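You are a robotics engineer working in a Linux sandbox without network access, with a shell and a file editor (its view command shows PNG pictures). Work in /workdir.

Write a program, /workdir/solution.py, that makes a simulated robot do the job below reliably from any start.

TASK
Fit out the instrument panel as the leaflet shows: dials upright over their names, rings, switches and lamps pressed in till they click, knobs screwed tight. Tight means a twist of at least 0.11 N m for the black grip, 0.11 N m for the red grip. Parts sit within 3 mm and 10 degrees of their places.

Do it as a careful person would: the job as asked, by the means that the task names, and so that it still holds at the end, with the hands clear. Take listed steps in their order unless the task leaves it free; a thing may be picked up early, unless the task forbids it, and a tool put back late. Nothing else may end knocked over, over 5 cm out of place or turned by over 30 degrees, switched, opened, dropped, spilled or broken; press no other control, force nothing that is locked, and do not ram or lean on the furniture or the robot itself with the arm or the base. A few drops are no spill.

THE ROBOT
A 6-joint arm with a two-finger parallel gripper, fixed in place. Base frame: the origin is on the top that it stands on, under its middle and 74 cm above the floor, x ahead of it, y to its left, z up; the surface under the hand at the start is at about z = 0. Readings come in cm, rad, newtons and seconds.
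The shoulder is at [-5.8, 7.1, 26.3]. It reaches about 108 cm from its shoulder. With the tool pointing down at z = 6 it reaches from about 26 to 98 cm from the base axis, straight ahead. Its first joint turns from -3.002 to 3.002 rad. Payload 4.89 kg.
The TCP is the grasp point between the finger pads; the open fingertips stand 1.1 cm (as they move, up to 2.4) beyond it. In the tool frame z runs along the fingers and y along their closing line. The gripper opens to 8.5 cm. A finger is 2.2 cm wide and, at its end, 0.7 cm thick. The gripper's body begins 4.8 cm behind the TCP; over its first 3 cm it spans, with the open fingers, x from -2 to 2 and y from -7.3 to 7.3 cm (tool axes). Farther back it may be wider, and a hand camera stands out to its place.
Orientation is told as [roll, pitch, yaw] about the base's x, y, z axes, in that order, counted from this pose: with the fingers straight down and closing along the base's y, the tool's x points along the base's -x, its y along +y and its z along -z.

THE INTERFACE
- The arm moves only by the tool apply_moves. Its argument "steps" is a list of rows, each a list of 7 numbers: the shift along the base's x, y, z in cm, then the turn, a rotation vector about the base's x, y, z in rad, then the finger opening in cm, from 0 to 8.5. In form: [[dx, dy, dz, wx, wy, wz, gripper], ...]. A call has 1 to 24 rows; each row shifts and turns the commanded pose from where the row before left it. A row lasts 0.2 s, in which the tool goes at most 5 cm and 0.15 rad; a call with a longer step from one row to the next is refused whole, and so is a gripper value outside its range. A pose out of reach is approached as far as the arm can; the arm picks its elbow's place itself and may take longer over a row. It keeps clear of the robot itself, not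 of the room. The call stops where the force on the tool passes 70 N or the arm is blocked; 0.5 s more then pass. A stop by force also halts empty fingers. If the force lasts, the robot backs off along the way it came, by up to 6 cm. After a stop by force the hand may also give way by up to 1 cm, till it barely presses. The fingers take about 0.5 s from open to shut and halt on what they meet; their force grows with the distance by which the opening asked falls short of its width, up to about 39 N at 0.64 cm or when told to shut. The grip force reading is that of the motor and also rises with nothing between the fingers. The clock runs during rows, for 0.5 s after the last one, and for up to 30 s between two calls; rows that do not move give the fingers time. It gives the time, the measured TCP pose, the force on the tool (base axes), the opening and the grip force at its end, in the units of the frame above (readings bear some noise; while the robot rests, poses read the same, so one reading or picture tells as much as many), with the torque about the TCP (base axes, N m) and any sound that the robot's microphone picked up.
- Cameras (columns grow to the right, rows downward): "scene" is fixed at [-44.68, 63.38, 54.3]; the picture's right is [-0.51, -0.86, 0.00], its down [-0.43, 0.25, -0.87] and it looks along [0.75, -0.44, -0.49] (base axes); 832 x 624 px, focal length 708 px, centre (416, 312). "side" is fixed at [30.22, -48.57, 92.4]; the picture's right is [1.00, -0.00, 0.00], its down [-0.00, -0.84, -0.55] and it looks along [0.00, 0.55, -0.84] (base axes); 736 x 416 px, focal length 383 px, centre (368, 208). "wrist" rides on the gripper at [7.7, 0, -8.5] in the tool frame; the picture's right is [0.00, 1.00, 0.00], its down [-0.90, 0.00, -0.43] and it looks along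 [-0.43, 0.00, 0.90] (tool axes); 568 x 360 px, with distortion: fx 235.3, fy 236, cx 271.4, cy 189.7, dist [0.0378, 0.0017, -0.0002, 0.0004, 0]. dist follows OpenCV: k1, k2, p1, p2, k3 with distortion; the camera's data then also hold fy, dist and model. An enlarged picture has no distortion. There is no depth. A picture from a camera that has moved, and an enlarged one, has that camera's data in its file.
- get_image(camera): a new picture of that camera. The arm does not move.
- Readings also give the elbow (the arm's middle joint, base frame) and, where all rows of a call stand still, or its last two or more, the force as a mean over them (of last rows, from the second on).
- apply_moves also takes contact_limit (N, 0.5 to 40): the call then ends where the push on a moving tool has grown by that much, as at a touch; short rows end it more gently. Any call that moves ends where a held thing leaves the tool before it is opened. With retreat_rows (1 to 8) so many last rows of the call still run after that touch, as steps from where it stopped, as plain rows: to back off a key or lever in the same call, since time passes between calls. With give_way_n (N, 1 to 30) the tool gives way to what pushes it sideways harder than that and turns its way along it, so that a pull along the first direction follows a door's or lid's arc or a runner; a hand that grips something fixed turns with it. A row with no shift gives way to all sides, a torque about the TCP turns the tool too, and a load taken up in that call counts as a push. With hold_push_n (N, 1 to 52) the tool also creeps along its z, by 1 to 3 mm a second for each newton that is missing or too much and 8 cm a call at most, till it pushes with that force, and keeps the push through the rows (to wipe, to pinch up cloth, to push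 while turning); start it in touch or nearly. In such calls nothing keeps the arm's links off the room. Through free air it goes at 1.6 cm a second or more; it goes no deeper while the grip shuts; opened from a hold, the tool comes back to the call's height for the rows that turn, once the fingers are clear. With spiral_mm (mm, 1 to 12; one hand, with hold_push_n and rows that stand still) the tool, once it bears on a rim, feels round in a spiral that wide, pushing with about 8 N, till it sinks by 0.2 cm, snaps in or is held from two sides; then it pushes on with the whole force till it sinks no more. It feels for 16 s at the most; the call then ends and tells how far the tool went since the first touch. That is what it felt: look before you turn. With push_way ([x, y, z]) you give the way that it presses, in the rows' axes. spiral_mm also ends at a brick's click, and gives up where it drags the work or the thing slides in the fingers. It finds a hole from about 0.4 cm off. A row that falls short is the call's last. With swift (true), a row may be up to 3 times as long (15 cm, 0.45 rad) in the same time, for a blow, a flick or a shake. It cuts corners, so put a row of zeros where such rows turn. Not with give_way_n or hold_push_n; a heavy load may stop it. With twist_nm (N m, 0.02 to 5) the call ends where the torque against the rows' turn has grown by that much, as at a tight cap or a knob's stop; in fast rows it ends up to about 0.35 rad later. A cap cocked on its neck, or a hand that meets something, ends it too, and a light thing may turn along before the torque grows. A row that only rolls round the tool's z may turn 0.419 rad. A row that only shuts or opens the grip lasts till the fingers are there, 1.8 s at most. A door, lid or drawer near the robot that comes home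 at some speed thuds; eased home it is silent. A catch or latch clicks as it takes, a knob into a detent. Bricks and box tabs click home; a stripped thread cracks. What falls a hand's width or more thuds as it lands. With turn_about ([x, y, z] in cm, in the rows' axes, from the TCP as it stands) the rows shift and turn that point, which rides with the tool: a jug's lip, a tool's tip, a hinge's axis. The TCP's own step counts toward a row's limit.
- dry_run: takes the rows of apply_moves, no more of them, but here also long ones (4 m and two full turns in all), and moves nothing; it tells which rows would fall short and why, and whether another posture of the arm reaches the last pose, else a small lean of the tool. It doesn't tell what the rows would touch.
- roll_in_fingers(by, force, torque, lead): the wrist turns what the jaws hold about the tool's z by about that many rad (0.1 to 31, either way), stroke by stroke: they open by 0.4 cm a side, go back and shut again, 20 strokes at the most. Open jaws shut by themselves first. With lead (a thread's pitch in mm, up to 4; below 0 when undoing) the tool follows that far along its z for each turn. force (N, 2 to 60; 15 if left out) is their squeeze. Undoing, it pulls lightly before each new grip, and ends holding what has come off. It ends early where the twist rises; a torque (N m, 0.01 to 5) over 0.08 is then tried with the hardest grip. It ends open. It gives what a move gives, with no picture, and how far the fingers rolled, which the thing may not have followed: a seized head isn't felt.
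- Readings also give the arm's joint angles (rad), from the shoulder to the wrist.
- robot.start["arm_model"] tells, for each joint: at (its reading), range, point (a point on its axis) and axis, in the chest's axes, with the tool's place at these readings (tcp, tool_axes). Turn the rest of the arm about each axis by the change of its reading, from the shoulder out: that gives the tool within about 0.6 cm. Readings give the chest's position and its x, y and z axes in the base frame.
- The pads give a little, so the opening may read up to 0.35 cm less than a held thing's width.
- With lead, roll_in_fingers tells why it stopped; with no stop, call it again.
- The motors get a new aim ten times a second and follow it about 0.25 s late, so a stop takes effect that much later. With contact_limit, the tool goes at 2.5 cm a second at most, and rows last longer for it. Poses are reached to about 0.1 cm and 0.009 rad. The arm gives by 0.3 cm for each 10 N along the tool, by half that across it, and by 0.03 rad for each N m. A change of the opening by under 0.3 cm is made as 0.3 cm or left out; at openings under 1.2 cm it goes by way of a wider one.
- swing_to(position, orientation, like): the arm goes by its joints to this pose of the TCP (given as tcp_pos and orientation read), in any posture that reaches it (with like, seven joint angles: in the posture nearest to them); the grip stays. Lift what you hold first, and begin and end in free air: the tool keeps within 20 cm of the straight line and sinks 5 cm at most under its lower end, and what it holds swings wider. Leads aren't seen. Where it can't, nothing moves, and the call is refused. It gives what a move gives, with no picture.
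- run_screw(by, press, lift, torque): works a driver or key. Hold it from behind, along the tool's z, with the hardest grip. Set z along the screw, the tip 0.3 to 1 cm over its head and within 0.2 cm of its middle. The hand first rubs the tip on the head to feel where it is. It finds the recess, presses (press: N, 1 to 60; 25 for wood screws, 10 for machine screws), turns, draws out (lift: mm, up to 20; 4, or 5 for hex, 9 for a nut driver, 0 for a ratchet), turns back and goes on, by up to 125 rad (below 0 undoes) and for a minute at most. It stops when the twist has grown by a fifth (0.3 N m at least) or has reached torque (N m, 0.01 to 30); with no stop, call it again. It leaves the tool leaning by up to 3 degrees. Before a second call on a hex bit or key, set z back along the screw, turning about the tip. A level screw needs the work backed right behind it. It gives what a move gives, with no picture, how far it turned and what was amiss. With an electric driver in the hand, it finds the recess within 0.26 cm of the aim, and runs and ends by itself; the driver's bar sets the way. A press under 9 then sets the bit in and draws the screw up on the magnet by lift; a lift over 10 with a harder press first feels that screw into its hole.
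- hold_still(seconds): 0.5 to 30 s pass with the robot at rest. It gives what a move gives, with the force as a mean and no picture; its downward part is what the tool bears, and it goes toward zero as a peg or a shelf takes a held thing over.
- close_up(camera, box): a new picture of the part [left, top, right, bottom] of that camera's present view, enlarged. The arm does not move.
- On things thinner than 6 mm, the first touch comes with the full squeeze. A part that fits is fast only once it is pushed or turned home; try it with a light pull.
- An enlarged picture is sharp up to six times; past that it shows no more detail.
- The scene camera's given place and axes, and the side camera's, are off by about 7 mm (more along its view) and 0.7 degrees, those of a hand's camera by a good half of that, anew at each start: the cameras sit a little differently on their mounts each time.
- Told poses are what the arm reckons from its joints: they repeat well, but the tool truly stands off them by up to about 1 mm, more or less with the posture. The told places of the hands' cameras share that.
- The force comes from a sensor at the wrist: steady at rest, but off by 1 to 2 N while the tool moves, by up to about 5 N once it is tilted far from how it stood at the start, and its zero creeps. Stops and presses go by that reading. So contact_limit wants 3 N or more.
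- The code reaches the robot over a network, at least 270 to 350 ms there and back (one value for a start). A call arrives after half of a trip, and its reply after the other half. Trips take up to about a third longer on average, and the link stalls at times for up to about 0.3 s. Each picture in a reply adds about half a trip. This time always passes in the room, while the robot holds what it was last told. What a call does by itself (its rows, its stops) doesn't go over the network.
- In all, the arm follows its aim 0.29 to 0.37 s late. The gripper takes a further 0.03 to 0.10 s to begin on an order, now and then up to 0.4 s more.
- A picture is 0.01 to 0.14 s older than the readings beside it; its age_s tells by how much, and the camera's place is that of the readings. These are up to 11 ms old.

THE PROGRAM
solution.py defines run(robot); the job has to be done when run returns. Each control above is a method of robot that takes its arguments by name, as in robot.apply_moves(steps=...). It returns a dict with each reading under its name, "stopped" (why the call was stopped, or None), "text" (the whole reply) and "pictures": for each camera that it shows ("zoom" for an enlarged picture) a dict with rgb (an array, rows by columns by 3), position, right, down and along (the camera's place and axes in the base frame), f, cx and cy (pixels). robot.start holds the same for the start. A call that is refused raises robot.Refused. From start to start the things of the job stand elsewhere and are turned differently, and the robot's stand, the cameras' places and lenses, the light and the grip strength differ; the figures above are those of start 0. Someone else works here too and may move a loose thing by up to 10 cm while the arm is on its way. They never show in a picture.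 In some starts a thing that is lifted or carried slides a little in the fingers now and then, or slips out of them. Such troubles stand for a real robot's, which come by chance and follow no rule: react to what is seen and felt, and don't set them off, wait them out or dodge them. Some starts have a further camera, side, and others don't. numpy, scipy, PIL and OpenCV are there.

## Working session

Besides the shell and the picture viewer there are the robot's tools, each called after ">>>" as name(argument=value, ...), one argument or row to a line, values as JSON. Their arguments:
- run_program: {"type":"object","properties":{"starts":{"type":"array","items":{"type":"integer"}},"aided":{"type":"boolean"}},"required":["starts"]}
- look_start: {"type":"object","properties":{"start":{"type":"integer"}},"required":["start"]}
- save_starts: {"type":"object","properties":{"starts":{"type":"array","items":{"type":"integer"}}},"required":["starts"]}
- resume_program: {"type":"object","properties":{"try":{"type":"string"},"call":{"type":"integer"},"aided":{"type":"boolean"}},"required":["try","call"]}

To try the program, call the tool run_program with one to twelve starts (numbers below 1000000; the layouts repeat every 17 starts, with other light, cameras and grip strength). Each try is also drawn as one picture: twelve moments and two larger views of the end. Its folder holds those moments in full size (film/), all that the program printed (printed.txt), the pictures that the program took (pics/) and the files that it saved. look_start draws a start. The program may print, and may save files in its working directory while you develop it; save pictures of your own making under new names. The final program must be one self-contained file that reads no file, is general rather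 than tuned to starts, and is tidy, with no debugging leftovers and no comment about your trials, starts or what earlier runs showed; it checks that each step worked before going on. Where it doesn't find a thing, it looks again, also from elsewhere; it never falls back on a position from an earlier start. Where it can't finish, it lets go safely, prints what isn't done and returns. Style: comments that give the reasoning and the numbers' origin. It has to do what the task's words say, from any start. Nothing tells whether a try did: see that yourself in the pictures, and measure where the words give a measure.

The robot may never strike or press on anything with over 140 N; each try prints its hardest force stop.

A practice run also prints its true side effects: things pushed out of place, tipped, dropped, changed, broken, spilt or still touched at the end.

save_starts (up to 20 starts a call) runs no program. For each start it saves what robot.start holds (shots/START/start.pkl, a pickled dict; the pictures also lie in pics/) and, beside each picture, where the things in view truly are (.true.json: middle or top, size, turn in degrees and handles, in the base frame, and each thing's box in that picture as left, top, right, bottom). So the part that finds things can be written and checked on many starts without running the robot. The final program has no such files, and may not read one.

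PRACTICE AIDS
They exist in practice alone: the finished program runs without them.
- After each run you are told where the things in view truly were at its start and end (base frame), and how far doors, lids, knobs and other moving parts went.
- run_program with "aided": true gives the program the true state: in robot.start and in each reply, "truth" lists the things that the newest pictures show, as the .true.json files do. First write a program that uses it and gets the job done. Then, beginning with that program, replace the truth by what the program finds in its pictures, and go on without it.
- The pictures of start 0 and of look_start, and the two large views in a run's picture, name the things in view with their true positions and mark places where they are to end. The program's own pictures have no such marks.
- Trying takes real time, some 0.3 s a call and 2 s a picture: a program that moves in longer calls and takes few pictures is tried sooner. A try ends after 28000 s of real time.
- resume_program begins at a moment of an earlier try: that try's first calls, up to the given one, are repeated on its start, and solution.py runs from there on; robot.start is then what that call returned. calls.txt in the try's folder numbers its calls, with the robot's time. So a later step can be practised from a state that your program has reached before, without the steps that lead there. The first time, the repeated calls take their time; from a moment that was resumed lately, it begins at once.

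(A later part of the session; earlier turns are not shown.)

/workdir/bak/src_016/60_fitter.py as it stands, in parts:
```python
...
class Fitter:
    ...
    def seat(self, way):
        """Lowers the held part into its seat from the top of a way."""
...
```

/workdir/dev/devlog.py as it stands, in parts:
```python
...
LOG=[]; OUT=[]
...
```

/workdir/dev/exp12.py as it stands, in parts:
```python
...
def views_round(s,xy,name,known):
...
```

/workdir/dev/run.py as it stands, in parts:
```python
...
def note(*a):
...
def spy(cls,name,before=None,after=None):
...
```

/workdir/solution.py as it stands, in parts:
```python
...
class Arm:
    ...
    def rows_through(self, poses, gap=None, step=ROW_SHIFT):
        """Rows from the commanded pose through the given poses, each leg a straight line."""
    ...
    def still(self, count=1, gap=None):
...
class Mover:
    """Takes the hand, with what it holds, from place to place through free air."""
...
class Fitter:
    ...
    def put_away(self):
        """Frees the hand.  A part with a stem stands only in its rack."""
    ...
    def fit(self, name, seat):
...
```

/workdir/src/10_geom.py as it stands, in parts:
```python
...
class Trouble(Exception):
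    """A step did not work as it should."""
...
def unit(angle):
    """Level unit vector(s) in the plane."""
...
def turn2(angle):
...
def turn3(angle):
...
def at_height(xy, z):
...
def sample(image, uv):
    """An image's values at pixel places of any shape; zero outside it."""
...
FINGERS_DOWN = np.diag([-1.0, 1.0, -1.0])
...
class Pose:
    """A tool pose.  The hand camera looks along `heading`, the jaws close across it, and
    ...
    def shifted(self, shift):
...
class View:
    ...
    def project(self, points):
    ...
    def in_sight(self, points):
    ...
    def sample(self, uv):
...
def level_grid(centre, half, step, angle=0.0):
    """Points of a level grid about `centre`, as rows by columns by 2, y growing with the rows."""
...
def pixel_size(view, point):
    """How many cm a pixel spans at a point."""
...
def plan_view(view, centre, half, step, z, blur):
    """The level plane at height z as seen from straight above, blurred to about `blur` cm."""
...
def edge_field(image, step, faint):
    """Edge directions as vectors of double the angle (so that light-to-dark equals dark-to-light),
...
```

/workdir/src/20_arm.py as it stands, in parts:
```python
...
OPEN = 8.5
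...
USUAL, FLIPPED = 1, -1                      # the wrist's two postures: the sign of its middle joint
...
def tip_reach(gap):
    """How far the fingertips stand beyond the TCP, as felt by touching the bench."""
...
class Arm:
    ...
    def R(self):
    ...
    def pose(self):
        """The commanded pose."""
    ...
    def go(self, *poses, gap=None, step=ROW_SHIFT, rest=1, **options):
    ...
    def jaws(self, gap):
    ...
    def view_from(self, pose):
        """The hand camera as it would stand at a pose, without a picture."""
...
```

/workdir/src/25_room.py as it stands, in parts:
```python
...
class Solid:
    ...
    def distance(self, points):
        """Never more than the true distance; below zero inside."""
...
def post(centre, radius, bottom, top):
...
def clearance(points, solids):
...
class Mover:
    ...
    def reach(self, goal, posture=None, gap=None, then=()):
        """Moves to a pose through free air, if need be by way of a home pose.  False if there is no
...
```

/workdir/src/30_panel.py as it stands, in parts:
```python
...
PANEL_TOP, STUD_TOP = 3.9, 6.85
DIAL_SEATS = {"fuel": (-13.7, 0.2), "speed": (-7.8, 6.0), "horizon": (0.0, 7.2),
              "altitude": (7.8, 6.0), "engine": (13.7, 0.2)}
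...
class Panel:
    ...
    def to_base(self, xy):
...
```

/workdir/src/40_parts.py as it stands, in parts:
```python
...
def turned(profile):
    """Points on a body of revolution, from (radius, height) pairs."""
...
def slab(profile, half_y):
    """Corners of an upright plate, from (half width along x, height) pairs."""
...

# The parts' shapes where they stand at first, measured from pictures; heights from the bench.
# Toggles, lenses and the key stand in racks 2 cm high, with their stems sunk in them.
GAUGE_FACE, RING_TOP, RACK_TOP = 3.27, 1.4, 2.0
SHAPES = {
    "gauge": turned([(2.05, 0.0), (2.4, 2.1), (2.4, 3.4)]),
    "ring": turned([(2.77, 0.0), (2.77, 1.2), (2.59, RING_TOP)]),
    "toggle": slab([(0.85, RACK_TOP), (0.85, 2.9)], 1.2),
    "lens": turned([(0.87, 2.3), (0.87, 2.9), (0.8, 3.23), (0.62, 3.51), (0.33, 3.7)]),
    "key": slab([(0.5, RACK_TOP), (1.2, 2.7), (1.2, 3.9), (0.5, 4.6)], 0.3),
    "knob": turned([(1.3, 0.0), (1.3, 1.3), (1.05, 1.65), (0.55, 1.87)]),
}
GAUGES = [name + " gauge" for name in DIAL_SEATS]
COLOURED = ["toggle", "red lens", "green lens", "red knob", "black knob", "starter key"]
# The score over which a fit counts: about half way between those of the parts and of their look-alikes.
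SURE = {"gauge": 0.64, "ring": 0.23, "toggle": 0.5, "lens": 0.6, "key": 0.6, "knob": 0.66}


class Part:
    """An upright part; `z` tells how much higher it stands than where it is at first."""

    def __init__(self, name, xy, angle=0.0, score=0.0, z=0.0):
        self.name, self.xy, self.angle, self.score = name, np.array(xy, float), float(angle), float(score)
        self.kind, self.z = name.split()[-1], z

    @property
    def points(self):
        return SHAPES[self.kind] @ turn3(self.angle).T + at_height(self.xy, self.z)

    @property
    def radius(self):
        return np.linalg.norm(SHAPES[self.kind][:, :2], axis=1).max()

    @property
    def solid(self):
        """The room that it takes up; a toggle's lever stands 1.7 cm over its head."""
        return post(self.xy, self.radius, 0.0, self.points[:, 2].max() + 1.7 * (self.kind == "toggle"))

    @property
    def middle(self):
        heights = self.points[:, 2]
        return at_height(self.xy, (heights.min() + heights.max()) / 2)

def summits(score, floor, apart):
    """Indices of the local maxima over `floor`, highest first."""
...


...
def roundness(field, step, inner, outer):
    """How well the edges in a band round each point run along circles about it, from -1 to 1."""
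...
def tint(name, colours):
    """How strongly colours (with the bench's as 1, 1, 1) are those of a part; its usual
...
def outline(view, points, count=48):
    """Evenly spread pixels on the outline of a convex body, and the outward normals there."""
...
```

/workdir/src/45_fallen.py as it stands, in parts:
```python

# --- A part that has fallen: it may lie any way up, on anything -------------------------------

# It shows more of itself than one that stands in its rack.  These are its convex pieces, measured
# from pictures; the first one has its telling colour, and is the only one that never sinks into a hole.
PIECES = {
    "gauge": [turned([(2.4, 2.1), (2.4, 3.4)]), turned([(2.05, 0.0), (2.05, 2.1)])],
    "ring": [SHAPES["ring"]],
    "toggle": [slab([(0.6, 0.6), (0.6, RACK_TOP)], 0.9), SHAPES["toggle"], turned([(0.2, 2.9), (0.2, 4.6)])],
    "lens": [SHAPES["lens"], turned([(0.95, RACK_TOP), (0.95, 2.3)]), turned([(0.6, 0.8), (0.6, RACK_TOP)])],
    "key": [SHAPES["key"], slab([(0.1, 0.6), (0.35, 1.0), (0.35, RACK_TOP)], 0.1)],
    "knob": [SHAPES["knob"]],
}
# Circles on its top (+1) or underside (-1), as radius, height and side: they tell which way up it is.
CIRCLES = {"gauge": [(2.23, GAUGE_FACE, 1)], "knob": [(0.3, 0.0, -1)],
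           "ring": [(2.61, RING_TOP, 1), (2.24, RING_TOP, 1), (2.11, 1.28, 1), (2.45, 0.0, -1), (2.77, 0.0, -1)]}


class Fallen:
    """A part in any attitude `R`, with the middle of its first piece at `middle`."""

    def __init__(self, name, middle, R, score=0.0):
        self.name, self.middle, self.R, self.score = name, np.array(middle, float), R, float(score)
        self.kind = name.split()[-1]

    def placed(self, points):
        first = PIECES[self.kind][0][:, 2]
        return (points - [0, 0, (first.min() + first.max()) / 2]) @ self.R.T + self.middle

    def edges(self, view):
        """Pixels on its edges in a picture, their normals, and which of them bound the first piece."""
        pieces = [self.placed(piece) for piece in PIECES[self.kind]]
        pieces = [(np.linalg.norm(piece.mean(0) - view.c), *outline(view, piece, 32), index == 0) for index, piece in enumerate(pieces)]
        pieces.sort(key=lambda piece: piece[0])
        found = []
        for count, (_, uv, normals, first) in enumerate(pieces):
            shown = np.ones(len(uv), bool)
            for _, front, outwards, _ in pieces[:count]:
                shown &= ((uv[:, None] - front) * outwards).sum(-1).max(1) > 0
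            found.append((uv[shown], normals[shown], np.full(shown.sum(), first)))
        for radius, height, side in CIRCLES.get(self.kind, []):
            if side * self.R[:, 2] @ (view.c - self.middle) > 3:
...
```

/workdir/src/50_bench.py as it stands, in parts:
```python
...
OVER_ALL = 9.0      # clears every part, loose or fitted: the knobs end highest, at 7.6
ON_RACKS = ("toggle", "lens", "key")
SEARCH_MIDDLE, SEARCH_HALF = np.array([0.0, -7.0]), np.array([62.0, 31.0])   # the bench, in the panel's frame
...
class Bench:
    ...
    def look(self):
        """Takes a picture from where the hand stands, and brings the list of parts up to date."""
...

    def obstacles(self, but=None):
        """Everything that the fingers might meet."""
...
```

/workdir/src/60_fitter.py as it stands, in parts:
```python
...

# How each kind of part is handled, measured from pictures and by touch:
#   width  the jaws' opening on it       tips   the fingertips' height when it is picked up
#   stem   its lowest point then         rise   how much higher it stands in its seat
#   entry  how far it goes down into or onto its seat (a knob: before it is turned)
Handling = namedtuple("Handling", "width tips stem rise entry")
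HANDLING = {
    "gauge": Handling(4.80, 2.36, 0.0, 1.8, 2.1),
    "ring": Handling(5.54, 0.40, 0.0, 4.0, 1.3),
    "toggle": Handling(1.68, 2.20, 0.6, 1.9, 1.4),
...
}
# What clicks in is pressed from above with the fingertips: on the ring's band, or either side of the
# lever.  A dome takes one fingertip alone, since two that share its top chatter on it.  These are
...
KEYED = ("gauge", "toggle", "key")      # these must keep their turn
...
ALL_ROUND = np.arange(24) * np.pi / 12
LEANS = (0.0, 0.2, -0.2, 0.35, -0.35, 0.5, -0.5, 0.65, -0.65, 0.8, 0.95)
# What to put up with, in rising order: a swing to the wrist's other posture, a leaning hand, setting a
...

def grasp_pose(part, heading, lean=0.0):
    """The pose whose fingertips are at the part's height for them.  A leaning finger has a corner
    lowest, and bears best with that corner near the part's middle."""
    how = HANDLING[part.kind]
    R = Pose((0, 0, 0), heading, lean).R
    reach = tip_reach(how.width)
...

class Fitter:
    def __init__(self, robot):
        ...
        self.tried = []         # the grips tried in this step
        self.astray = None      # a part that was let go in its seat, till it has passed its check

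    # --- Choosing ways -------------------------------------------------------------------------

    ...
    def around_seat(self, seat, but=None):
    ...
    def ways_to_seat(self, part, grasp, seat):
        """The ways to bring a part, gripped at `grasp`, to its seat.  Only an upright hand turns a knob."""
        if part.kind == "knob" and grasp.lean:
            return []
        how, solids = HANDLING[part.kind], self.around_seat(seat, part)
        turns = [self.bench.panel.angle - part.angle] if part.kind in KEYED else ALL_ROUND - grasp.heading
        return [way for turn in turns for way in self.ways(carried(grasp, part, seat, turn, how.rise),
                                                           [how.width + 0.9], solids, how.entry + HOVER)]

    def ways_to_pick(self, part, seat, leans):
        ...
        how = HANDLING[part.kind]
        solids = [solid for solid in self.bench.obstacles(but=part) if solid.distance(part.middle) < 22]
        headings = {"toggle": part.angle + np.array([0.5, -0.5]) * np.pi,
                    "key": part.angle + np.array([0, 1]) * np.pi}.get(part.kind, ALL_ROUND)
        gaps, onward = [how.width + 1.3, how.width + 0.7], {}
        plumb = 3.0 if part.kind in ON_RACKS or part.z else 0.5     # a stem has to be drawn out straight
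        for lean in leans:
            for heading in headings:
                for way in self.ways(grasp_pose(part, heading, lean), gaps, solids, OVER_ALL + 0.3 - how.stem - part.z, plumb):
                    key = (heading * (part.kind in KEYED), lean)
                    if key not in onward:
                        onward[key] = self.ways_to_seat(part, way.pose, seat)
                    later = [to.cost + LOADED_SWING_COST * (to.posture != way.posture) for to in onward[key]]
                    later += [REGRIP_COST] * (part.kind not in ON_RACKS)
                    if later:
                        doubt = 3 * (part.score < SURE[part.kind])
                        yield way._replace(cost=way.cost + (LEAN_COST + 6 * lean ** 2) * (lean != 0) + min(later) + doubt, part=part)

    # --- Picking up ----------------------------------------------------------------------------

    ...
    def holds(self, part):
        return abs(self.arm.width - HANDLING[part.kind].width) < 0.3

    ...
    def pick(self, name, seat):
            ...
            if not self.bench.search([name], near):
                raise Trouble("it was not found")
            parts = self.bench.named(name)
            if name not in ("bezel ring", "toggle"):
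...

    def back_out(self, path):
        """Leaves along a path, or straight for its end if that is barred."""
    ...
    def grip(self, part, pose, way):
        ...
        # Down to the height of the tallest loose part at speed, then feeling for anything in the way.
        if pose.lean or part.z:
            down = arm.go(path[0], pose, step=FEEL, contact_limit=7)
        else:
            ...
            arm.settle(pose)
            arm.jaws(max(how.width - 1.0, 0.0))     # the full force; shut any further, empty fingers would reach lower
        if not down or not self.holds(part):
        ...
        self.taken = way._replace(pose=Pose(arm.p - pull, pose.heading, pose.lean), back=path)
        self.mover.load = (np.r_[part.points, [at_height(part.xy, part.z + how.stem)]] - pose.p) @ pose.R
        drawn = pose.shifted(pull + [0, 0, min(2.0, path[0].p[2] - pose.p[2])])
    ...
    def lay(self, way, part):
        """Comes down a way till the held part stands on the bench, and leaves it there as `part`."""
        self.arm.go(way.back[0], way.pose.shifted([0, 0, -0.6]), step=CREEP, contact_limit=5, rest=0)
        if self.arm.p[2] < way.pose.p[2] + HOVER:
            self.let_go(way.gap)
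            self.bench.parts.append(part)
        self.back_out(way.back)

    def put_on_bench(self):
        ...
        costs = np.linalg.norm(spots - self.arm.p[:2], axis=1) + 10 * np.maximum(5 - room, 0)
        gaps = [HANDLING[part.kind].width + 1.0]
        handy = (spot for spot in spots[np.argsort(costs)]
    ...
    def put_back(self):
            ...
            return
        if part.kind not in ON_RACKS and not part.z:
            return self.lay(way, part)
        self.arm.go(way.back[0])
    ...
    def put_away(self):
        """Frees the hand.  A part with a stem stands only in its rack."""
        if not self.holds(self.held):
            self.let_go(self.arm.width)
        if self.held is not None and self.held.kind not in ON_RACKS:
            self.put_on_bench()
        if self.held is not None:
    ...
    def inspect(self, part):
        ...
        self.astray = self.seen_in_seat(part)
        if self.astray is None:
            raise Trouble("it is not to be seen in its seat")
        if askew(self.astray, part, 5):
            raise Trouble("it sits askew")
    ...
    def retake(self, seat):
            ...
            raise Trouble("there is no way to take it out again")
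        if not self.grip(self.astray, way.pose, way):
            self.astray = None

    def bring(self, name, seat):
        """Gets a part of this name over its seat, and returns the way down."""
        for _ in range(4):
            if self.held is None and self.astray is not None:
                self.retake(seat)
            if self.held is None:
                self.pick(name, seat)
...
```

View /workdir/dev/m1.png

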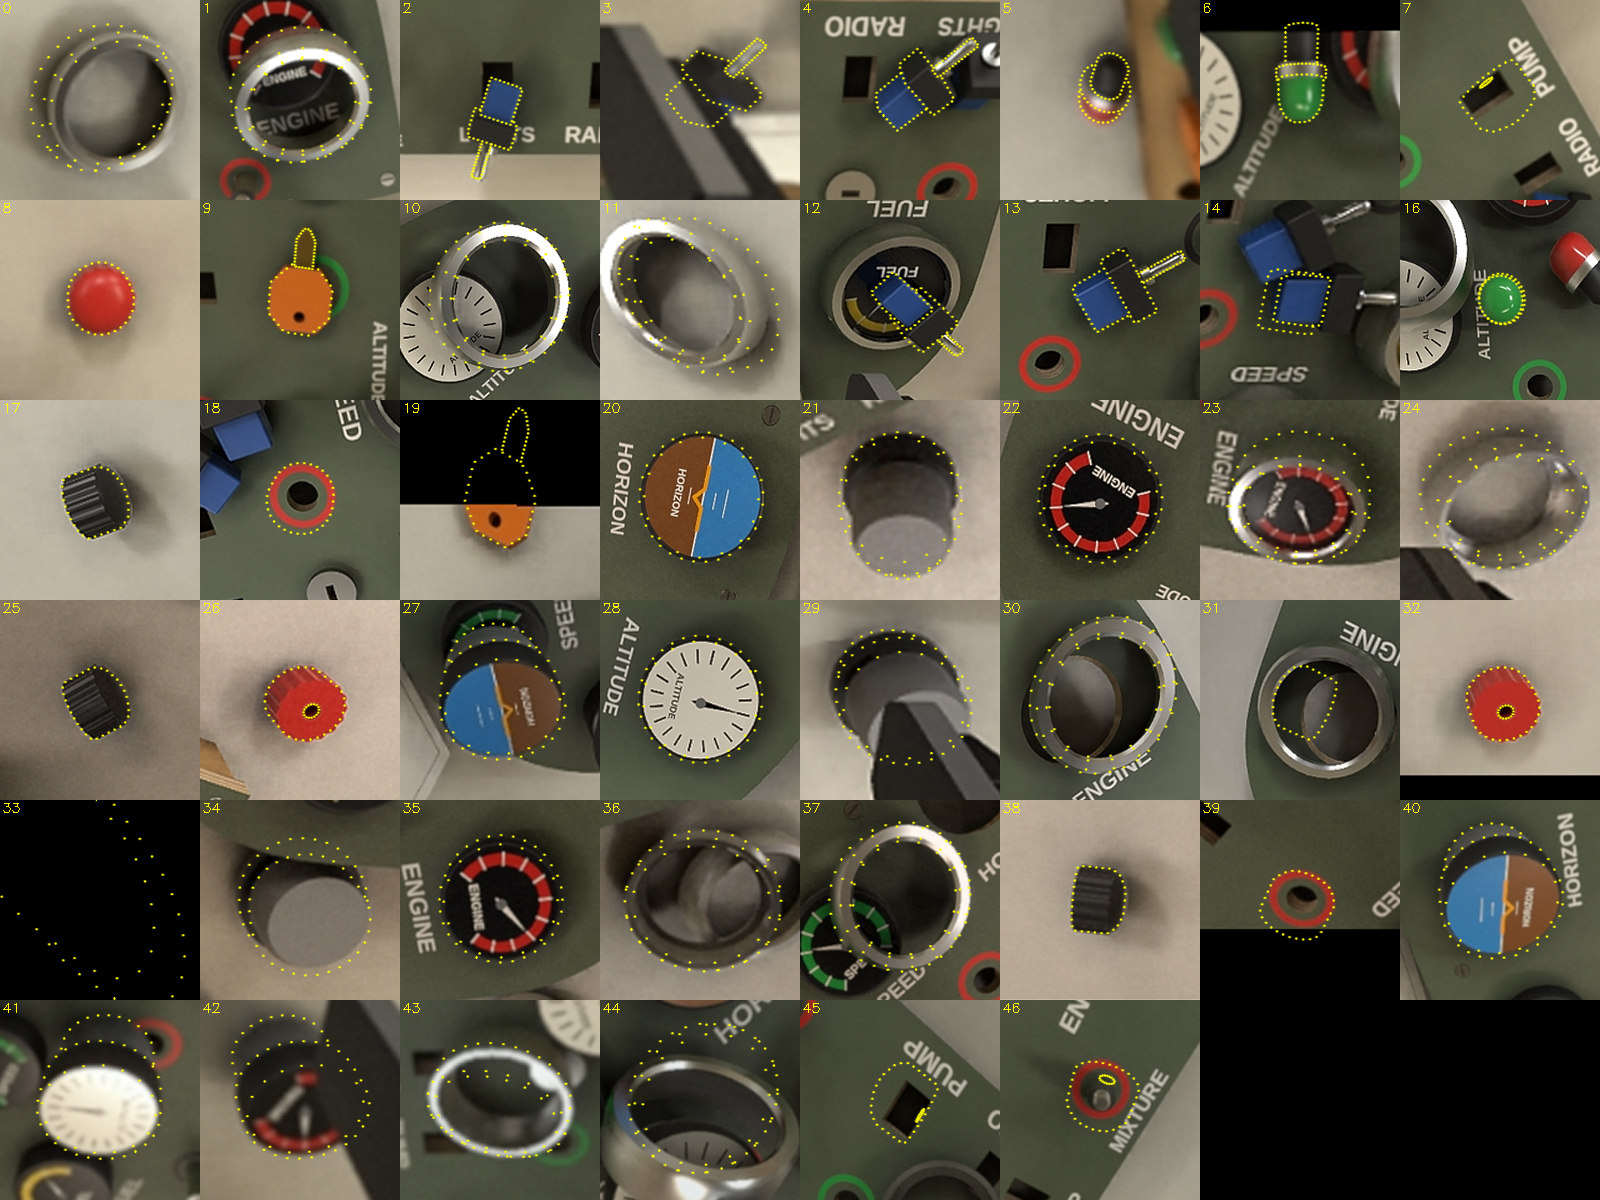

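```bash
cd /workdir; python3 - <<'E'
def sub(f,a,b,n=1):
    s=open(f).read(); assert s.count(a)==n,(f,a,s.count(a)); open(f,'w').write(s.replace(a,b))
P='src/40_parts.py'
s=open(P).read()
a=s.index('# The parts\' shapes where'); b=s.index('def summits')
s=s[:a]+'''# The parts' shapes where they stand at first, measured from pictures; heights from the bench.
# Toggles, lenses and the key stand in racks 2 cm high, with their stems sunk in them.
GAUGE_FACE, RING_TOP, RACK_TOP = 3.27, 1.4, 2.0
SHAPES = {
    "gauge": turned([(2.05, 0.0), (2.4, 2.1), (2.4, 3.4)]),
    "ring": turned([(2.77, 0.0), (2.77, 1.2), (2.59, RING_TOP)]),
    "toggle": slab([(0.85, RACK_TOP), (0.85, 2.9)], 1.2),
    "lens": turned([(0.87, 2.3), (0.87, 2.9), (0.8, 3.23), (0.62, 3.51), (0.33, 3.7)]),
    "key": slab([(0.5, RACK_TOP), (1.2, 2.7), (1.2, 3.9), (0.5, 4.6)], 0.3),
    "knob": turned([(1.3, 0.0), (1.3, 1.3), (1.05, 1.65), (0.55, 1.87)]),
}
# The whole parts, as convex pieces: first the one that is gripped, then collar, lever and stem.
PIECES = {kind: [shape] for kind, shape in SHAPES.items()}
PIECES["gauge"] = [turned([(2.4, 2.1), (2.4, 3.4)]), turned([(2.05, 0.0), (2.05, 2.1)])]
PIECES["toggle"] += [turned([(0.2, 2.9), (0.2, 4.6)]), slab([(0.6, 0.6), (0.6, RACK_TOP)], 0.9)]
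PIECES["lens"] += [turned([(0.95, RACK_TOP), (0.95, 2.3)]), turned([(0.6, 0.8), (0.6, RACK_TOP)])]
PIECES["key"] += [slab([(0.1, 0.6), (0.35, 1.0), (0.35, RACK_TOP)], 0.1)]
MIDDLES = {kind: np.array([0.0, 0.0, (shape[:, 2].min() + shape[:, 2].max()) / 2]) for kind, shape in SHAPES.items()}
GAUGES = [name + " gauge" for name in DIAL_SEATS]
COLOURED = ["toggle", "red lens", "green lens", "red knob", "black knob", "starter key"]
# The score over which a fit counts: about half way between those of the parts and of their look-alikes.
SURE = {"gauge": 0.64, "ring": 0.23, "toggle": 0.5, "lens": 0.6, "key": 0.6, "knob": 0.66}


class Part:
    """An upright part; `z` tells how much higher it stands than where it is at first."""
    fallen = False

    def __init__(self, name, xy, angle=0.0, score=0.0, z=0.0):
        self.name, self.xy, self.angle, self.score = name, np.array(xy, float), float(angle), float(score)
        self.kind, self.z = name.split()[-1], z
        self.middle, self.R = at_height(self.xy, z) + MIDDLES[self.kind], turn3(self.angle)
        self.across = int(self.kind == "key")       # its own axis along which the jaws close, unless it is round

    def placed(self, points):
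        return (points - MIDDLES[self.kind]) @ self.R.T + self.middle

    @property
    def points(self):
        return self.placed(SHAPES[self.kind])

    @cached_property
    def body(self):
        return self.placed(np.concatenate(PIECES[self.kind]))

    @property
    def foot(self):
        return self.body[:, 2].min()

    @property
    def radius(self):
        return np.linalg.norm(self.body[:, :2] - self.xy, axis=1).max()

    @property
    def width(self):
        return np.ptp(SHAPES[self.kind][:, self.across])

    @property
    def solid(self):
        return post(self.xy, self.radius, 0.0, self.body[:, 2].max())


'''+s[b:]
open(P,'w').write(s)

open('src/45_fallen.py','w').write('''

# --- A part that has fallen: it may lie any way up, on anything ------------------------------

# Circles on its top (+1) or underside (-1), as radius, height and side: they tell which way up it is.
CIRCLES = {"gauge": [(2.23, GAUGE_FACE, 1), (2.05, 0.0, -1)], "knob": [(0.3, 0.0, -1)],
           "ring": [(2.61, RING_TOP, 1), (2.24, RING_TOP, 1), (2.11, 1.28, 1), (2.45, 0.0, -1), (2.77, 0.0, -1)]}


class Fallen(Part):
    """A part in any attitude."""
    fallen = True

    def __init__(self, name, middle, R, score=0.0):
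        super().__init__(name, middle[:2], 0.0, score, middle[2] - MIDDLES[name.split()[-1]][2])
        self.R, self.tilt = R, np.arccos(np.clip(R[2, 2], -1, 1))
        if abs(R[2, self.across]) > abs(R[2, 1 - self.across]) + 0.3:
            self.across = 1 - self.across

    def edges(self, view, solids):
        """Pixels on its edges in a picture, their normals, and which of them bound the first piece.
        Pieces hide one another, and a stem may have sunk into one of the solids."""
        first, *others = (self.placed(piece) for piece in PIECES[self.kind])
        pieces = [first] + [piece for piece in others if clearance(piece.mean(0), solids) > 0]
        found, outlines = [], []
        for piece in sorted(pieces, key=lambda piece: np.linalg.norm(piece.mean(0) - view.c)):
            uv, normals = outline(view, piece, 32)
            shown = np.ones(len(uv), bool)
            for nearer, outwards in outlines:
                shown &= ((uv[:, None] - nearer) * outwards).sum(-1).max(1) > 0
            outlines.append((uv, normals))
            found.append((uv[shown], normals[shown], np.full(shown.sum(), piece is first)))
        for radius, height, side in CIRCLES.get(self.kind, []):
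            if side * self.R[:, 2] @ (view.c - self.middle) > 3:
                found.append((*outline(view, self.placed(turned([(radius, height)])), 16), np.zeros(16, bool)))
        return [np.concatenate(column) for column in zip(*found)]


def likely_places(views, name, white, centre, half):
    """Where the views agree on a patch of the part's colour or, for dials and rings, on round edges."""
    step, heights = 0.125, np.arange(0.5, 8.1, 0.5)
    grid, layers = level_grid(centre, half, step), []
    for z in heights:
        answers = []
        for view in views:
            image, shown = plan_view(view, centre, half, step, z, 0.12), view.in_sight(at_height(grid, z))
            if name in COLOURED:
                colour = np.clip(tint(name, image / white), 0, 2) * shown
                answers.append(cv2.GaussianBlur(colour, (0, 0), 0.6 / step) - cv2.GaussianBlur(colour, (0, 0), 1.2 / step))
            else:
                answers.append(roundness(edge_field(image, step, 0.4) * shown[..., None], step, 2.0, 2.8))
        layers.append(np.mean(answers, axis=0) + np.min(answers, axis=0))
    score, layer = np.max(layers, axis=0).astype(np.float32), np.argmax(layers, axis=0)
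    return [at_height(grid[index], heights[layer[index]]) for index in summits(score, 0.05, 8)]


def fit_fallen(views, name, white, places, solids, known):
    """The best pose of a part near one of the places, by how well edges run where it would have them
    and by its colour ending there.  Attitudes all round are tried on blurred pictures; the best are
    refined by ever smaller random changes on ever sharper ones.  It cannot reach into the `solids`,
    nor be one of the `known` parts."""
    kind, random = name.split()[-1], np.random.default_rng(0)
    size = np.ptp(SHAPES[kind], axis=0).max()
    cube = np.stack(np.meshgrid(*[np.arange(-2, 3)] * 3), -1).reshape(-1, 3)

    def features(view, blur):
        pixel = pixel_size(view, places[0])
        image = cv2.GaussianBlur(view.smooth, (0, 0), max(blur / pixel, 0.3))
        colour = tint(name, image / white).astype(np.float32)
        return view, edge_field(image, pixel, 0.5), colour, np.float32(view.hand == 0), (1.5 * blur + 0.05) / pixel

    def best_shift(middle, R, shifts, pictures):
        part, scores = Fallen(name, middle, R), 0.0
        near = [solid for solid in solids if solid.distance(middle) < size]
        for view, field, colour, free, width in pictures:
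            uv, normals, first = part.edges(view, near)
            uv = uv + (view.project(middle + shifts) - view.project(middle))[:, None]
            evidence, weights = (sample(field, uv) * unit(2 * np.arctan2(normals[:, 1], normals[:, 0]))).sum(-1), sample(free, uv)
            if name in COLOURED:
                rim, out = uv[:, first], width * normals[first]
                inside = np.minimum(sample(colour, rim - out), sample(colour, (rim + view.project(middle + shifts)[:, None]) / 2))
                evidence[:, first] += np.tanh(1.5 * (inside - sample(colour, rim + out)))
            scores += (evidence * weights).sum(1) / (weights.sum(1) + weights[:, first].sum(1) * (name in COLOURED) + 8) / len(pictures)
        points = part.placed(PIECES[kind][0]) + shifts[:, None]
        depth = -np.min([solid.distance(points).min(1) for solid in near] + [part.foot + shifts[:, 2]], axis=0)
        scores -= 0.5 * np.maximum(depth - 0.15, 0)
        for other in known:
            scores -= (other.kind == kind) * (np.linalg.norm(middle + shifts - other.middle, axis=1) < 0.3 * size)
        return Fallen(name, middle + shifts[scores.argmax()], R, scores.max())

    pictures = [features(view, 0.04 * size + 0.08) for view in views]
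    attitudes = [np.eye(3), FINGERS_DOWN, *Rotation.random(400 if kind in ("toggle", "key") else 150, random).as_matrix()]
    parts = [best_shift(place, R, cube * [0.08, 0.08, 0.18] * size, pictures) for place in places for R in attitudes]
    for count, turn, shift, blur in ((24, 0.2, 0.15, 0.16), (10, 0.12, 0.1, 0.1), (5, 0.07, 0.06, 0.06), (3, 0.04, 0.03, 0.04), (1, 0.02, 0.02, 0.03)):
        pictures = [features(view, blur) for view in views]
        parts = sorted(parts, key=lambda part: -part.score)[:count]
        for index, part in enumerate(parts):
            part = best_shift(part.middle, part.R, cube * shift, pictures)
            for change in Rotation.from_rotvec(random.normal(0, turn, (16, 3))).as_matrix():
                part = max(part, best_shift(part.middle, change @ part.R, cube * shift, pictures), key=lambda part: part.score)
            parts[index] = part
    # Heights are the least sure: what is nearly on the bench or on the panel is taken to rest there.
    part = parts[0]
    drop = min(part.foot, part.foot - PANEL_TOP, key=abs)
    return Fallen(name, part.middle - [0, 0, drop * (abs(drop) < 0.4)], part.R, part.score)
''')

B='src/50_bench.py'
sub(B,'''    def obstacles(self, but=None):''','''    def views_round(self, place, half):
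        """Enlarged pictures of a place from three sides, as far as the hand gets to where it shows."""
        views = []
        for heading in self.arm.pose.heading + np.array([0, 2, -2, 1, -1, 3]) * np.pi / 3:
            poses = (Pose(place + at_height(-back * unit(heading), z), heading) for back, z in ((4, 12), (0, 12), (8, 18), (0, 18)))
            if len(views) < 3 and any((half > 6 or self.shown(self.arm.view_from(pose), place[None])[0])
                                      and self.mover.reach(pose, USUAL, OPEN) for pose in poses):
                views.append(self.arm.look(at_height(level_grid(place, half, half), place[2])))
        return views

    def find_fallen(self, name, near):
        """Looks for a part that may lie any way up, from a place outwards; None if it isn't found."""
        def best(place, half, count):
            views = self.views_round(place, half + 3)
            places = likely_places(views, name, self.white, place, half + 2)[:count] if len(views) > 1 else []
            return fit_fallen(views, name, self.white, places, self.obstacles(), self.parts + self.fitted) if places else None

        centres = [near] + sorted(self.panel.to_base(level_grid(SEARCH_MIDDLE, (48, 16), 16.0).reshape(-1, 2)),
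                                  key=lambda centre: np.linalg.norm(centre - near))
        for centre in centres[:10]:
            part = best(at_height(centre, 2.5), 9.0, 14)
            if part is not None and part.score > 0.3:
                part = best(part.middle, 1.5, 2)
                if part is not None and part.score > 0.42:
                    return part
        return None

    def obstacles(self, but=None):''')

F='src/60_fitter.py'
s=open(F).read()
a=s.index('# How each kind of part is handled'); b=s.index('# What clicks in')
s=s[:a]+'''# How each kind of part is handled, measured from pictures and by touch:
#   tips   the fingertips' height when it is picked up
#   rise   how much higher it stands in its seat
#   entry  how far it goes down into or onto its seat (a knob: before it is turned)
Handling = namedtuple("Handling", "tips rise entry")
HANDLING = {"gauge": Handling(2.36, 1.8, 2.1), "ring": Handling(0.4, 4.0, 1.3), "toggle": Handling(2.2, 1.9, 1.4),
            "lens": Handling(2.65, 1.9, 1.2), "key": Handling(2.8, 2.3, 1.4), "knob": Handling(0.3, 6.3, 0.6)}
'''+s[b:]
a=s.index('def grasp_pose'); b=s.index('class Fitter')
s=s[:a]+'''def headings_for(part):
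    """The jaws close square to a part's axis, and on the flats of toggle and key."""
    if part.kind in ("toggle", "key"):
        return np.arctan2(*part.R[1::-1, part.across]) + np.array([0.5, -0.5]) * np.pi
    headings = np.arctan2(*part.R[1::-1, 2]) + ALL_ROUND
    return headings[abs(unit(headings + np.pi / 2) @ part.R[:2, 2]) < 0.13]


def tips_drop(width, lean):
    """How far the fingertips' lowest corner is below the TCP."""
    return tip_reach(width) * np.cos(lean) + 1.1 * abs(np.sin(lean))


def grasp_pose(part, heading, lean=0.0):
    """The pose whose fingertips reach 0.7 cm below the place where the part is best held, but stay off
    what it lies on.  A leaning finger has a corner lowest, and bears best with that corner under the place."""
    place = part.placed(np.array([0, 0, HANDLING[part.kind].tips + 0.7]))
    p = place - Pose((0, 0, 0), heading, lean).R @ [-1.1 * np.clip(lean / 0.8, -1, 1), 0, tip_reach(part.width)]
    return Pose(at_height(p, max(place[2] - 0.7, part.foot + 0.2) + tips_drop(part.width, lean)), heading, lean)


def righted(part, grasp):
    """A fallen part and the grasp on it, as they are once the hand's lean has turned it upright.  The
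    hand turns it by 1.8 rad at the most, so one that is upside down only gets onto its side."""
    if not part.fallen:
        return part, grasp
    tip, z = np.arctan2(part.R[:2, 2] @ unit(grasp.heading), part.R[2, 2]), part.z
    if abs(tip) > 1.9:
        tip, z = tip - np.sign(tip) * np.pi / 2, part.middle[2] - part.width / 2
    turn = Rotation.from_rotvec(-tip * grasp.R[:, 1])
    return (Part(part.name, part.xy, grasp.heading + (1 - part.across) * np.pi / 2, part.score, z),
            Pose(part.middle + turn.apply(grasp.p - part.middle), grasp.heading, grasp.lean - tip))


def carried(grasp, part, xy, turn, z=0.0):
    """The tool's pose that takes a part, gripped at `grasp`, to another place, turn and height.  If the
    fingers reach below where a stem begins, they stay that much higher and the part drops the rest."""
    width, (part, grasp) = part.width, righted(part, grasp)
    lowest = RACK_TOP * (part.kind in ON_RACKS) + 0.1 + tips_drop(width, grasp.lean)
    p = at_height(xy + turn2(turn) @ (grasp.p[:2] - part.xy), z + max(grasp.p[2] - part.z, lowest))
    return Pose(p, grasp.heading + turn, grasp.lean)


'''+s[b:]
open(F,'w').write(s)
sub(F,'LEANS = (0.0, 0.2, -0.2, 0.35, -0.35, 0.5, -0.5, 0.65, -0.65, 0.8, 0.95)','LEANS = (0.0, 0.2, -0.2, 0.35, -0.35, 0.5, -0.5, 0.65, -0.65, 0.8, -0.8, 0.95)')
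sub(F,'''        self.astray = None      # a part that was let go in its seat, till it has passed its check
''','''        self.astray = None      # a part that was let go in its seat, till it has passed its check
        self.lost = None        # the name of a part that may have fallen, and where to look first
''')
sub(F,'''        """The ways to bring a part, gripped at `grasp`, to its seat.  Only an upright hand turns a knob."""
        if part.kind == "knob" and grasp.lean:
            return []
        how, solids = HANDLING[part.kind], self.around_seat(seat, part)
        turns = [self.bench.panel.angle - part.angle] if part.kind in KEYED else ALL_ROUND - grasp.heading
        return [way for turn in turns for way in self.ways(carried(grasp, part, seat, turn, how.rise),
                                                           [how.width + 0.9], solids, how.entry + HOVER)]
''','''        """The ways to bring a part, gripped at `grasp`, to its seat.  Only an upright hand turns a knob,
        and a fallen part that can stand on the bench gets a proper grip there first."""
        if (part.kind == "knob" and grasp.lean) or (part.fallen and part.kind not in ON_RACKS):
            return []
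        how, solids = HANDLING[part.kind], self.around_seat(seat, part)
        turns = ALL_ROUND - grasp.heading
        if part.kind in KEYED:
            turns = self.bench.panel.angle - righted(part, grasp)[0].angle + np.pi * np.arange(1 + part.fallen)
        return [way for turn in turns for way in self.ways(carried(grasp, part, seat, turn, how.rise),
                                                           [part.width + 0.9], solids, how.entry + HOVER)]
''')
s=open(F).read()
a=s.index('        how = HANDLING[part.kind]\n        solids = [solid for solid in self.bench.obstacles(but=part)'); b=s.index('    # --- Picking up')
s=s[:a]+'''        solids = [solid for solid in self.bench.obstacles(but=part) if solid.distance(part.middle) < 22]
        gaps, onward = [part.width + 1.3, part.width + 0.7], {}
        plumb = 3.0 if part.kind in ON_RACKS or part.z else 0.5     # a stem has to be drawn out straight
        for lean in leans:
            for heading in headings_for(part):
                for way in self.ways(grasp_pose(part, heading, lean), gaps, solids, OVER_ALL + 0.3 - part.foot, plumb):
                    key = (heading * (part.kind in KEYED or part.fallen), lean)
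                    if key not in onward:
                        onward[key] = self.ways_to_seat(part, way.pose, seat)
                    later = [to.cost + LOADED_SWING_COST * (to.posture != way.posture) for to in onward[key]]
                    after = righted(part, way.pose)[1].lean
                    later += [REGRIP_COST] * (part.kind not in ON_RACKS and min(LEANS) <= after <= max(LEANS))
                    if later:
                        leaning = LEAN_COST * (lean != 0) + 3 * (lean ** 2 + after ** 2)
                        yield way._replace(cost=way.cost + leaning + min(later) + 3 * (part.score < SURE[part.kind]), part=part)

'''+s[b:]
open(F,'w').write(s)
sub(F,'return abs(self.arm.width - HANDLING[part.kind].width) < 0.3','return abs(self.arm.width - part.width) < 0.3')
sub(F,'''                raise Trouble("it was not found")
''','''                self.lost = name, self.bench.panel.origin if near is None else near
                raise Trouble("it was not found")
''')
sub(F,'''    def back_out(self, path):''','''    def recover(self, seat):
        """Finds the lost part and picks it up, unless it has landed where the usual search sees it."""
        (name, near), self.lost = self.lost, None
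        for _ in range(3):
            part = self.bench.find_fallen(name, near)
            if part is None or (part.tilt < 0.2 and abs(part.z) < 0.4):
                return self.bench.look()
            way = self.go_to_pick([part], seat)
            if way is not None and self.grip(part, way.pose, way):
                return None
            near = part.xy
        self.bench.parts.append(part)
        raise Trouble("it has fallen where it cannot be gripped")

    def back_out(self, path):''')
sub(F,'''        if pose.lean or part.z:
''','''        if pose.lean or part.z or part.fallen:
''')
sub(F,'arm.jaws(max(how.width - 1.0, 0.0)) ','arm.jaws(max(part.width - 1.0, 0.0))')
sub(F,'self.mover.load = (np.r_[part.points, [at_height(part.xy, part.z + how.stem)]] - pose.p) @ pose.R','self.mover.load = (part.body - pose.p) @ pose.R')
sub(F,'''        """Comes down a way till the held part stands on the bench, and leaves it there as `part`."""
        self.arm.go(way.back[0], way.pose.shifted([0, 0, -0.6]), step=CREEP, contact_limit=5, rest=0)
        if self.arm.p[2] < way.pose.p[2] + HOVER:
            self.let_go(way.gap)
            self.bench.parts.append(part)
''','''        """Comes down a way till the held part rests, and leaves it there as `part`.  One that had fallen
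        may settle any way up."""
        self.arm.go(way.back[0], way.pose.shifted([0, 0, -0.6]), step=CREEP, contact_limit=5, rest=0)
        if self.arm.p[2] < way.pose.p[2] + HOVER:
            if self.held.fallen:
                self.lost = part.name, part.xy
            else:
                self.bench.parts.append(part)
            self.let_go(way.gap)
''')
sub(F,'gaps = [HANDLING[part.kind].width + 1.0]','gaps = [part.width + 1.0]')
sub(F,'if part.kind not in ON_RACKS and not part.z:\n            return self.lay','if part.fallen or (part.kind not in ON_RACKS and not part.z):\n            return self.lay')
sub(F,'''        if not self.holds(self.held):
            self.let_go(self.arm.width)
''','''        if not self.holds(self.held):
            self.lost = self.held.name, self.arm.p[:2]
            self.let_go(self.arm.width)
''')
sub(F,'''        if self.astray is None:
            raise Trouble("it is not to be seen in its seat")''','''        if self.astray is None:
            self.lost = part.name, part.xy
            raise Trouble("it is not to be seen in its seat")''')
sub(F,'''        if not self.grip(self.astray, way.pose, way):
            self.astray = None
''','''        if not self.grip(self.astray, way.pose, way):
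            self.astray, self.lost = None, (self.astray.name, seat)
''')
sub(F,'''        for _ in range(4):
            if self.held is None and self.astray is not None:
                self.retake(seat)
''','''        for _ in range(6):
            if self.held is None and self.astray is not None:
                self.retake(seat)
            if self.held is None and self.lost is not None:
                self.recover(seat)
''')
E
grep -n "how.width\|how.stem\|\.width" src/60_fitter.py | head -30; grep -n "HANDLING\[k" dev/*.py | head
```

```text
62:    p = place - Pose((0, 0, 0), heading, lean).R @ [-1.1 * np.clip(lean / 0.8, -1, 1), 0, tip_reach(part.width)]
63:    return Pose(at_height(p, max(place[2] - 0.7, part.foot + 0.2) + tips_drop(part.width, lean)), heading, lean)
73:        tip, z = tip - np.sign(tip) * np.pi / 2, part.middle[2] - part.width / 2
82:    width, (part, grasp) = part.width, righted(part, grasp)
149:                                                           [part.width + 0.9], solids, how.entry + HOVER)]
154:        gaps, onward = [part.width + 1.3, part.width + 0.7], {}
176:        return abs(self.arm.width - part.width) < 0.3
254:            arm.jaws(max(part.width - 1.0, 0.0))    # the full force; shut any further, empty fingers would reach lower
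346:        gaps = [part.width + 1.0]
378:            self.let_go(self.arm.width)
404:        if abs(arm.width - gap) > 0.3:
421:        self.arm.gap = 0.0 if "still held" in reply["text"] else self.arm.width
545:                self.let_go(self.arm.width + 1.0)
dev/slides.py:11:        if np.linalg.norm(v)<4.5 and abs(l['gap']-HANDLING[k].width)<.3:
```

```bash
cd /workdir; cat > dev/exp13.py <<'E'

# drops injected into the real flow
DROP=[None]; RNG=np.random.default_rng(0)
def drop_on(arm,route):
    rows=arm.rows_through(route); k=int(np.clip(DROP[0][1]*len(rows),0,len(rows)-1)); w=arm.width+0.6; g=arm.gap
    rows=[list(r) for r in rows[:k+2]]+arm.still(2)
    for r in rows[k:]: r[6]=w
    arm.rows(rows); arm.jaws(g); DROP[0]=None; note('  DROP at',arm.p.round(1))
_follow=Mover.follow
def follow(self,route,gap=None):
    if DROP[0] is not None and DROP[0][0]=='carry' and len(self.load) and route is not None and sys._getframe(1).f_code.co_name=='reach':
        drop_on(self.arm,route); raise Trouble('dropped')
    return _follow(self,route,gap)
Mover.follow=follow
_bo=Fitter.back_out
def back_out(s,path):
    if DROP[0] is not None and DROP[0][0]=='lift' and s.held is not None: drop_on(s.arm,path)
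    return _bo(s,path)
Fitter.back_out=back_out
def work(s):
    global RNG
    seed=int(abs(s.bench.panel.origin[0]*1000)); RNG=np.random.default_rng(seed)
    troubles=[]; done=set()
    while s.bench.left:
        name,seat=step=s.bench.left[0]
        if step not in done:
            done.add(step); DROP[0]=(RNG.choice(['carry','carry','lift']),RNG.uniform(0.1,1.0)) if RNG.random()<PROB[name.split()[-1]] else None
        try:
            s.fit(name,s.bench.panel.to_base(seat)); s.bench.left.pop(0)
        except Trouble:
            troubles.append(step)
            if s.held is not None:
                with suppress(Trouble): s.put_away()
            if troubles.count(step)>=3:
                note('  GAVE UP',name); s.bench.left.pop(0); s.astray=s.lost=None; s.tried=[]
                if s.held is not None: s.let_go(s.arm.width+1)
Fitter.work=work
PROB=dict(gauge=0.3,ring=0.4,toggle=0.5,lens=0.5,knob=0.5,key=0.7)
E
cat >> dev/run.py <<'E'
_ff=fit_fallen
def fit_fallen(views,name,white,places,solids,known):
    p=_ff(views,name,white,places,solids,known); n=len(LOG); ids=list(range(n-len(views),n))
    T=[t for i in ids for t in (LOG[i]['truth'] or []) if t['name']==name and np.linalg.norm(np.array(t['centre'])-p.middle)<3]
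    note('  fallen',name,ids[0],len(views),len(places),p.middle.round(1),'tilt %.0f score %.2f'%(np.degrees(p.tilt),p.score),'true',T and (T[0]['centre'],T[0]['tilt']))
    EXTRA.setdefault('fits',[]).append(dict(name=name,ids=ids,places=places,solids=[(x.normals,x.offsets) for x in solids],known=[(k.name,k.xy,k.angle,k.z) for k in known],middle=p.middle,R=p.R,score=p.score))
    return p
spy(Fitter,'recover')
E
cat src/*.py dev/devlog.py dev/run.py dev/exp13.py > solution.py; python3 -c "import solution"; cd dev; timeout 500 python3 fake.py 1,3 2>&1 | tail -8 | cut -c1-200
```

```text
(no output)
```

```bash
cd /workdir/dev; cat fake.py | head -70; timeout 100 python3 fake.py 1; echo rc $?
```

```text
# kinematic stand-in to exercise the planners offline
from prod import *
from lay import truth, frame
class Fake:
    class Refused(Exception): pass
    def __init__(s,n):
        s.start=pickle.load(open(f'/workdir/shots/{n}/start.pkl','rb')); s.K=Kinematics(s.start)
        s.p=np.array(s.start['tcp_pos'],float); s.R=tool_axes(s.start['orientation']); s.post=1; s.gap=8.5; s.t=0; s.width=0; s.swings=0
    def reply(s):
        pose=Pose(s.p,np.arctan2(-s.R[0,1],s.R[1,1]),np.arctan2(s.R[2,0],-s.R[2,2])); q=s.K.joints(pose,s.post)
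        return {'tcp_pos':s.p.tolist(),'orientation':Rotation.from_matrix(s.R@FINGERS_DOWN).as_euler('xyz').tolist(),'contact_force':[0,0,0],'finger_gap':max(s.gap,s.width),'joint angles':list(q if q is not None else [0,0,0,1,0,s.post,0]),'stopped':None,'text':'heard: snap','time_s':round(s.t,1)}
    def apply_moves(s,steps,**k):
        assert len(steps)<=24
        if k.get('contact_limit')==5 and abs(steps[-1][2])<.14 and len(steps)<24:
            s.p=s.p+np.array(steps)[:,:3].sum(0)+[0,0,.6]; s.t+=1+.2*len(steps); return s.reply()|{'stopped':'touch'}
        for r in steps:
            assert np.linalg.norm(r[:3])<=5 and np.linalg.norm(r[3:6])<=.15,r
            s.p=s.p+r[:3]; s.R=Rotation.from_rotvec(r[3:6]).as_matrix()@s.R; s.gap=r[6]; s.t+=.2
        s.t+=1; return s.reply()
    def dry_run(s,steps): return {'text':'every row is in reach'}
    def swing_to(s,position,orientation,like):
        s.p=np.array(position); s.R=tool_axes(orientation); s.post=1 if like[5]>0 else -1; s.t+=3; s.swings+=1/3; return s.reply()
    def roll_in_fingers(s,**k):
        r=s.reply(); r['text']='fingers rolled: 30\nstopped: rose to the torque'; s.width=0; s.gap=3.8; return s.reply()|{'text':r['text']}
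def trial(n,shuffle=None):
    R=Fake(n); F=Fitter(R); B=F.bench; T=truth(n); o,X,Y,a=frame(T); P=Panel(o-10*Y,a)
    F.arm.go(F.arm.pose.at(38)); B.set_panel(P); B.board=prism(P.to_base(PANEL_OUTLINE),0,PANEL_TOP); B.plan_survey()
    B.parts=[Part(t['name'],t['centre'][:2],np.radians(t['yaw']),1) for t in T]+[Part('red knob',P.to_base((-41.5,8)),0,1),Part('black knob',P.to_base((40.6,9)),0,1)]
    B.racks=[block(P.to_base((x,10)),a,(6.8,1.55),0,2) for x in (-32,32)]
    if n==9: B.parts=[p for p in B.parts if p.name!='speed gauge']+[Part('speed gauge',(0.89,15.73),-1.5,1)]
    if shuffle: shuffle(B)
    B.look=lambda:None
    def cl(part): R.width=HANDLING[part.kind].width; return Part(part.name,part.xy,part.angle,1,part.z)
    F.close_look=cl; lg=F.let_go
    def let_go(g): R.width=0; lg(g)
    F.let_go=let_go; F.touch_down=lambda z: F.arm.go(F.arm.pose.at(z+.55)) or True; F.inspect=F.check_dial=lambda p:None; out=[]
    g=F.grip
    def grip(part,pose,way): out.append('%s%s%s(%.1f)'%(part.kind[0],'F' if way.posture<0 else '','~%.2f'%pose.lean if pose.lean else '',way.cost)); return g(part,pose,way)
    F.grip=grip; sw=F.mover.swing; sd=F.put_away
    def swing():
        out.append('SW' if F.held else 'sw'); return sw()
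    F.mover.swing=swing
    def set_down(): out.append('DOWN'); sd()
    F.put_away=set_down
    for name,s in STEPS:
        try: F.fit(name,P.to_base(s))
        except Trouble as e: out.append('!!%s: %s'%(name,e)); F.let_go(8); F.arm.go(F.arm.pose.at(13))
    return 'swings %d t %d '%(round(R.swings),R.t)+' '.join(out)
if __name__=='__main__':
    import time,builtins
    pr=builtins.print; builtins.print=lambda *a,**k:None
    for n in (map(int,sys.argv[1].split(',')) if len(sys.argv)>1 else range(17)):
        t=time.time(); r=trial(n); pr(n,'%.0fs'%(time.time()-t),r)
rc 1
```

```bash
cd /workdir/dev; sed -i 's/R.width=HANDLING\[part.kind\].width/R.width=part.width/; s/pr=builtins.print; builtins.print=lambda \*a,\*\*k:None/pr=print/' fake.py; timeout 500 python3 fake.py 1,3,9 2>&1 | tail -8 | cut -c1-300
```

```text
1 8s swings 5 t 602 g(0.2) sw gF(0.5) gF(0.1) gF(0.1) gF(0.2) rF(0.1) rF(0.1) rF(0.2) rF(0.2) rF~-0.35(3.5) tF~0.20(3.9) sw t~0.20(5.1) t~0.20(3.7) l(0.1) sw lF(0.5) kF(0.1) sw k(4.8) DOWN sw kF(0.5) kF(0.1)
3 9s swings 2 t 551 g(0.2) g(0.1) g(0.1) g~-0.20(2.9) g(0.1) r(0.1) r(0.1) r(0.1) r~0.20(2.8) sw rF(0.5) sw t(1.6) t(2.2) t~-0.35(4.2) l(0.1) l(0.1) k(0.1) k~0.35(7.8) DOWN k(0.1) k(0.1)
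9 9s swings 3 t 574 g(0.2) g~0.50(4.1) sw gF(0.6) gF(0.1) gF(0.1) rF(0.1) rF(0.1) rF(0.2) rF(0.1) rF(0.1) sw t~0.20(4.1) t~0.20(4.4) t~0.20(3.5) l(0.1) l(0.1) k(4.6) DOWN sw kF(0.5) kF(0.1) kF(0.3)
```

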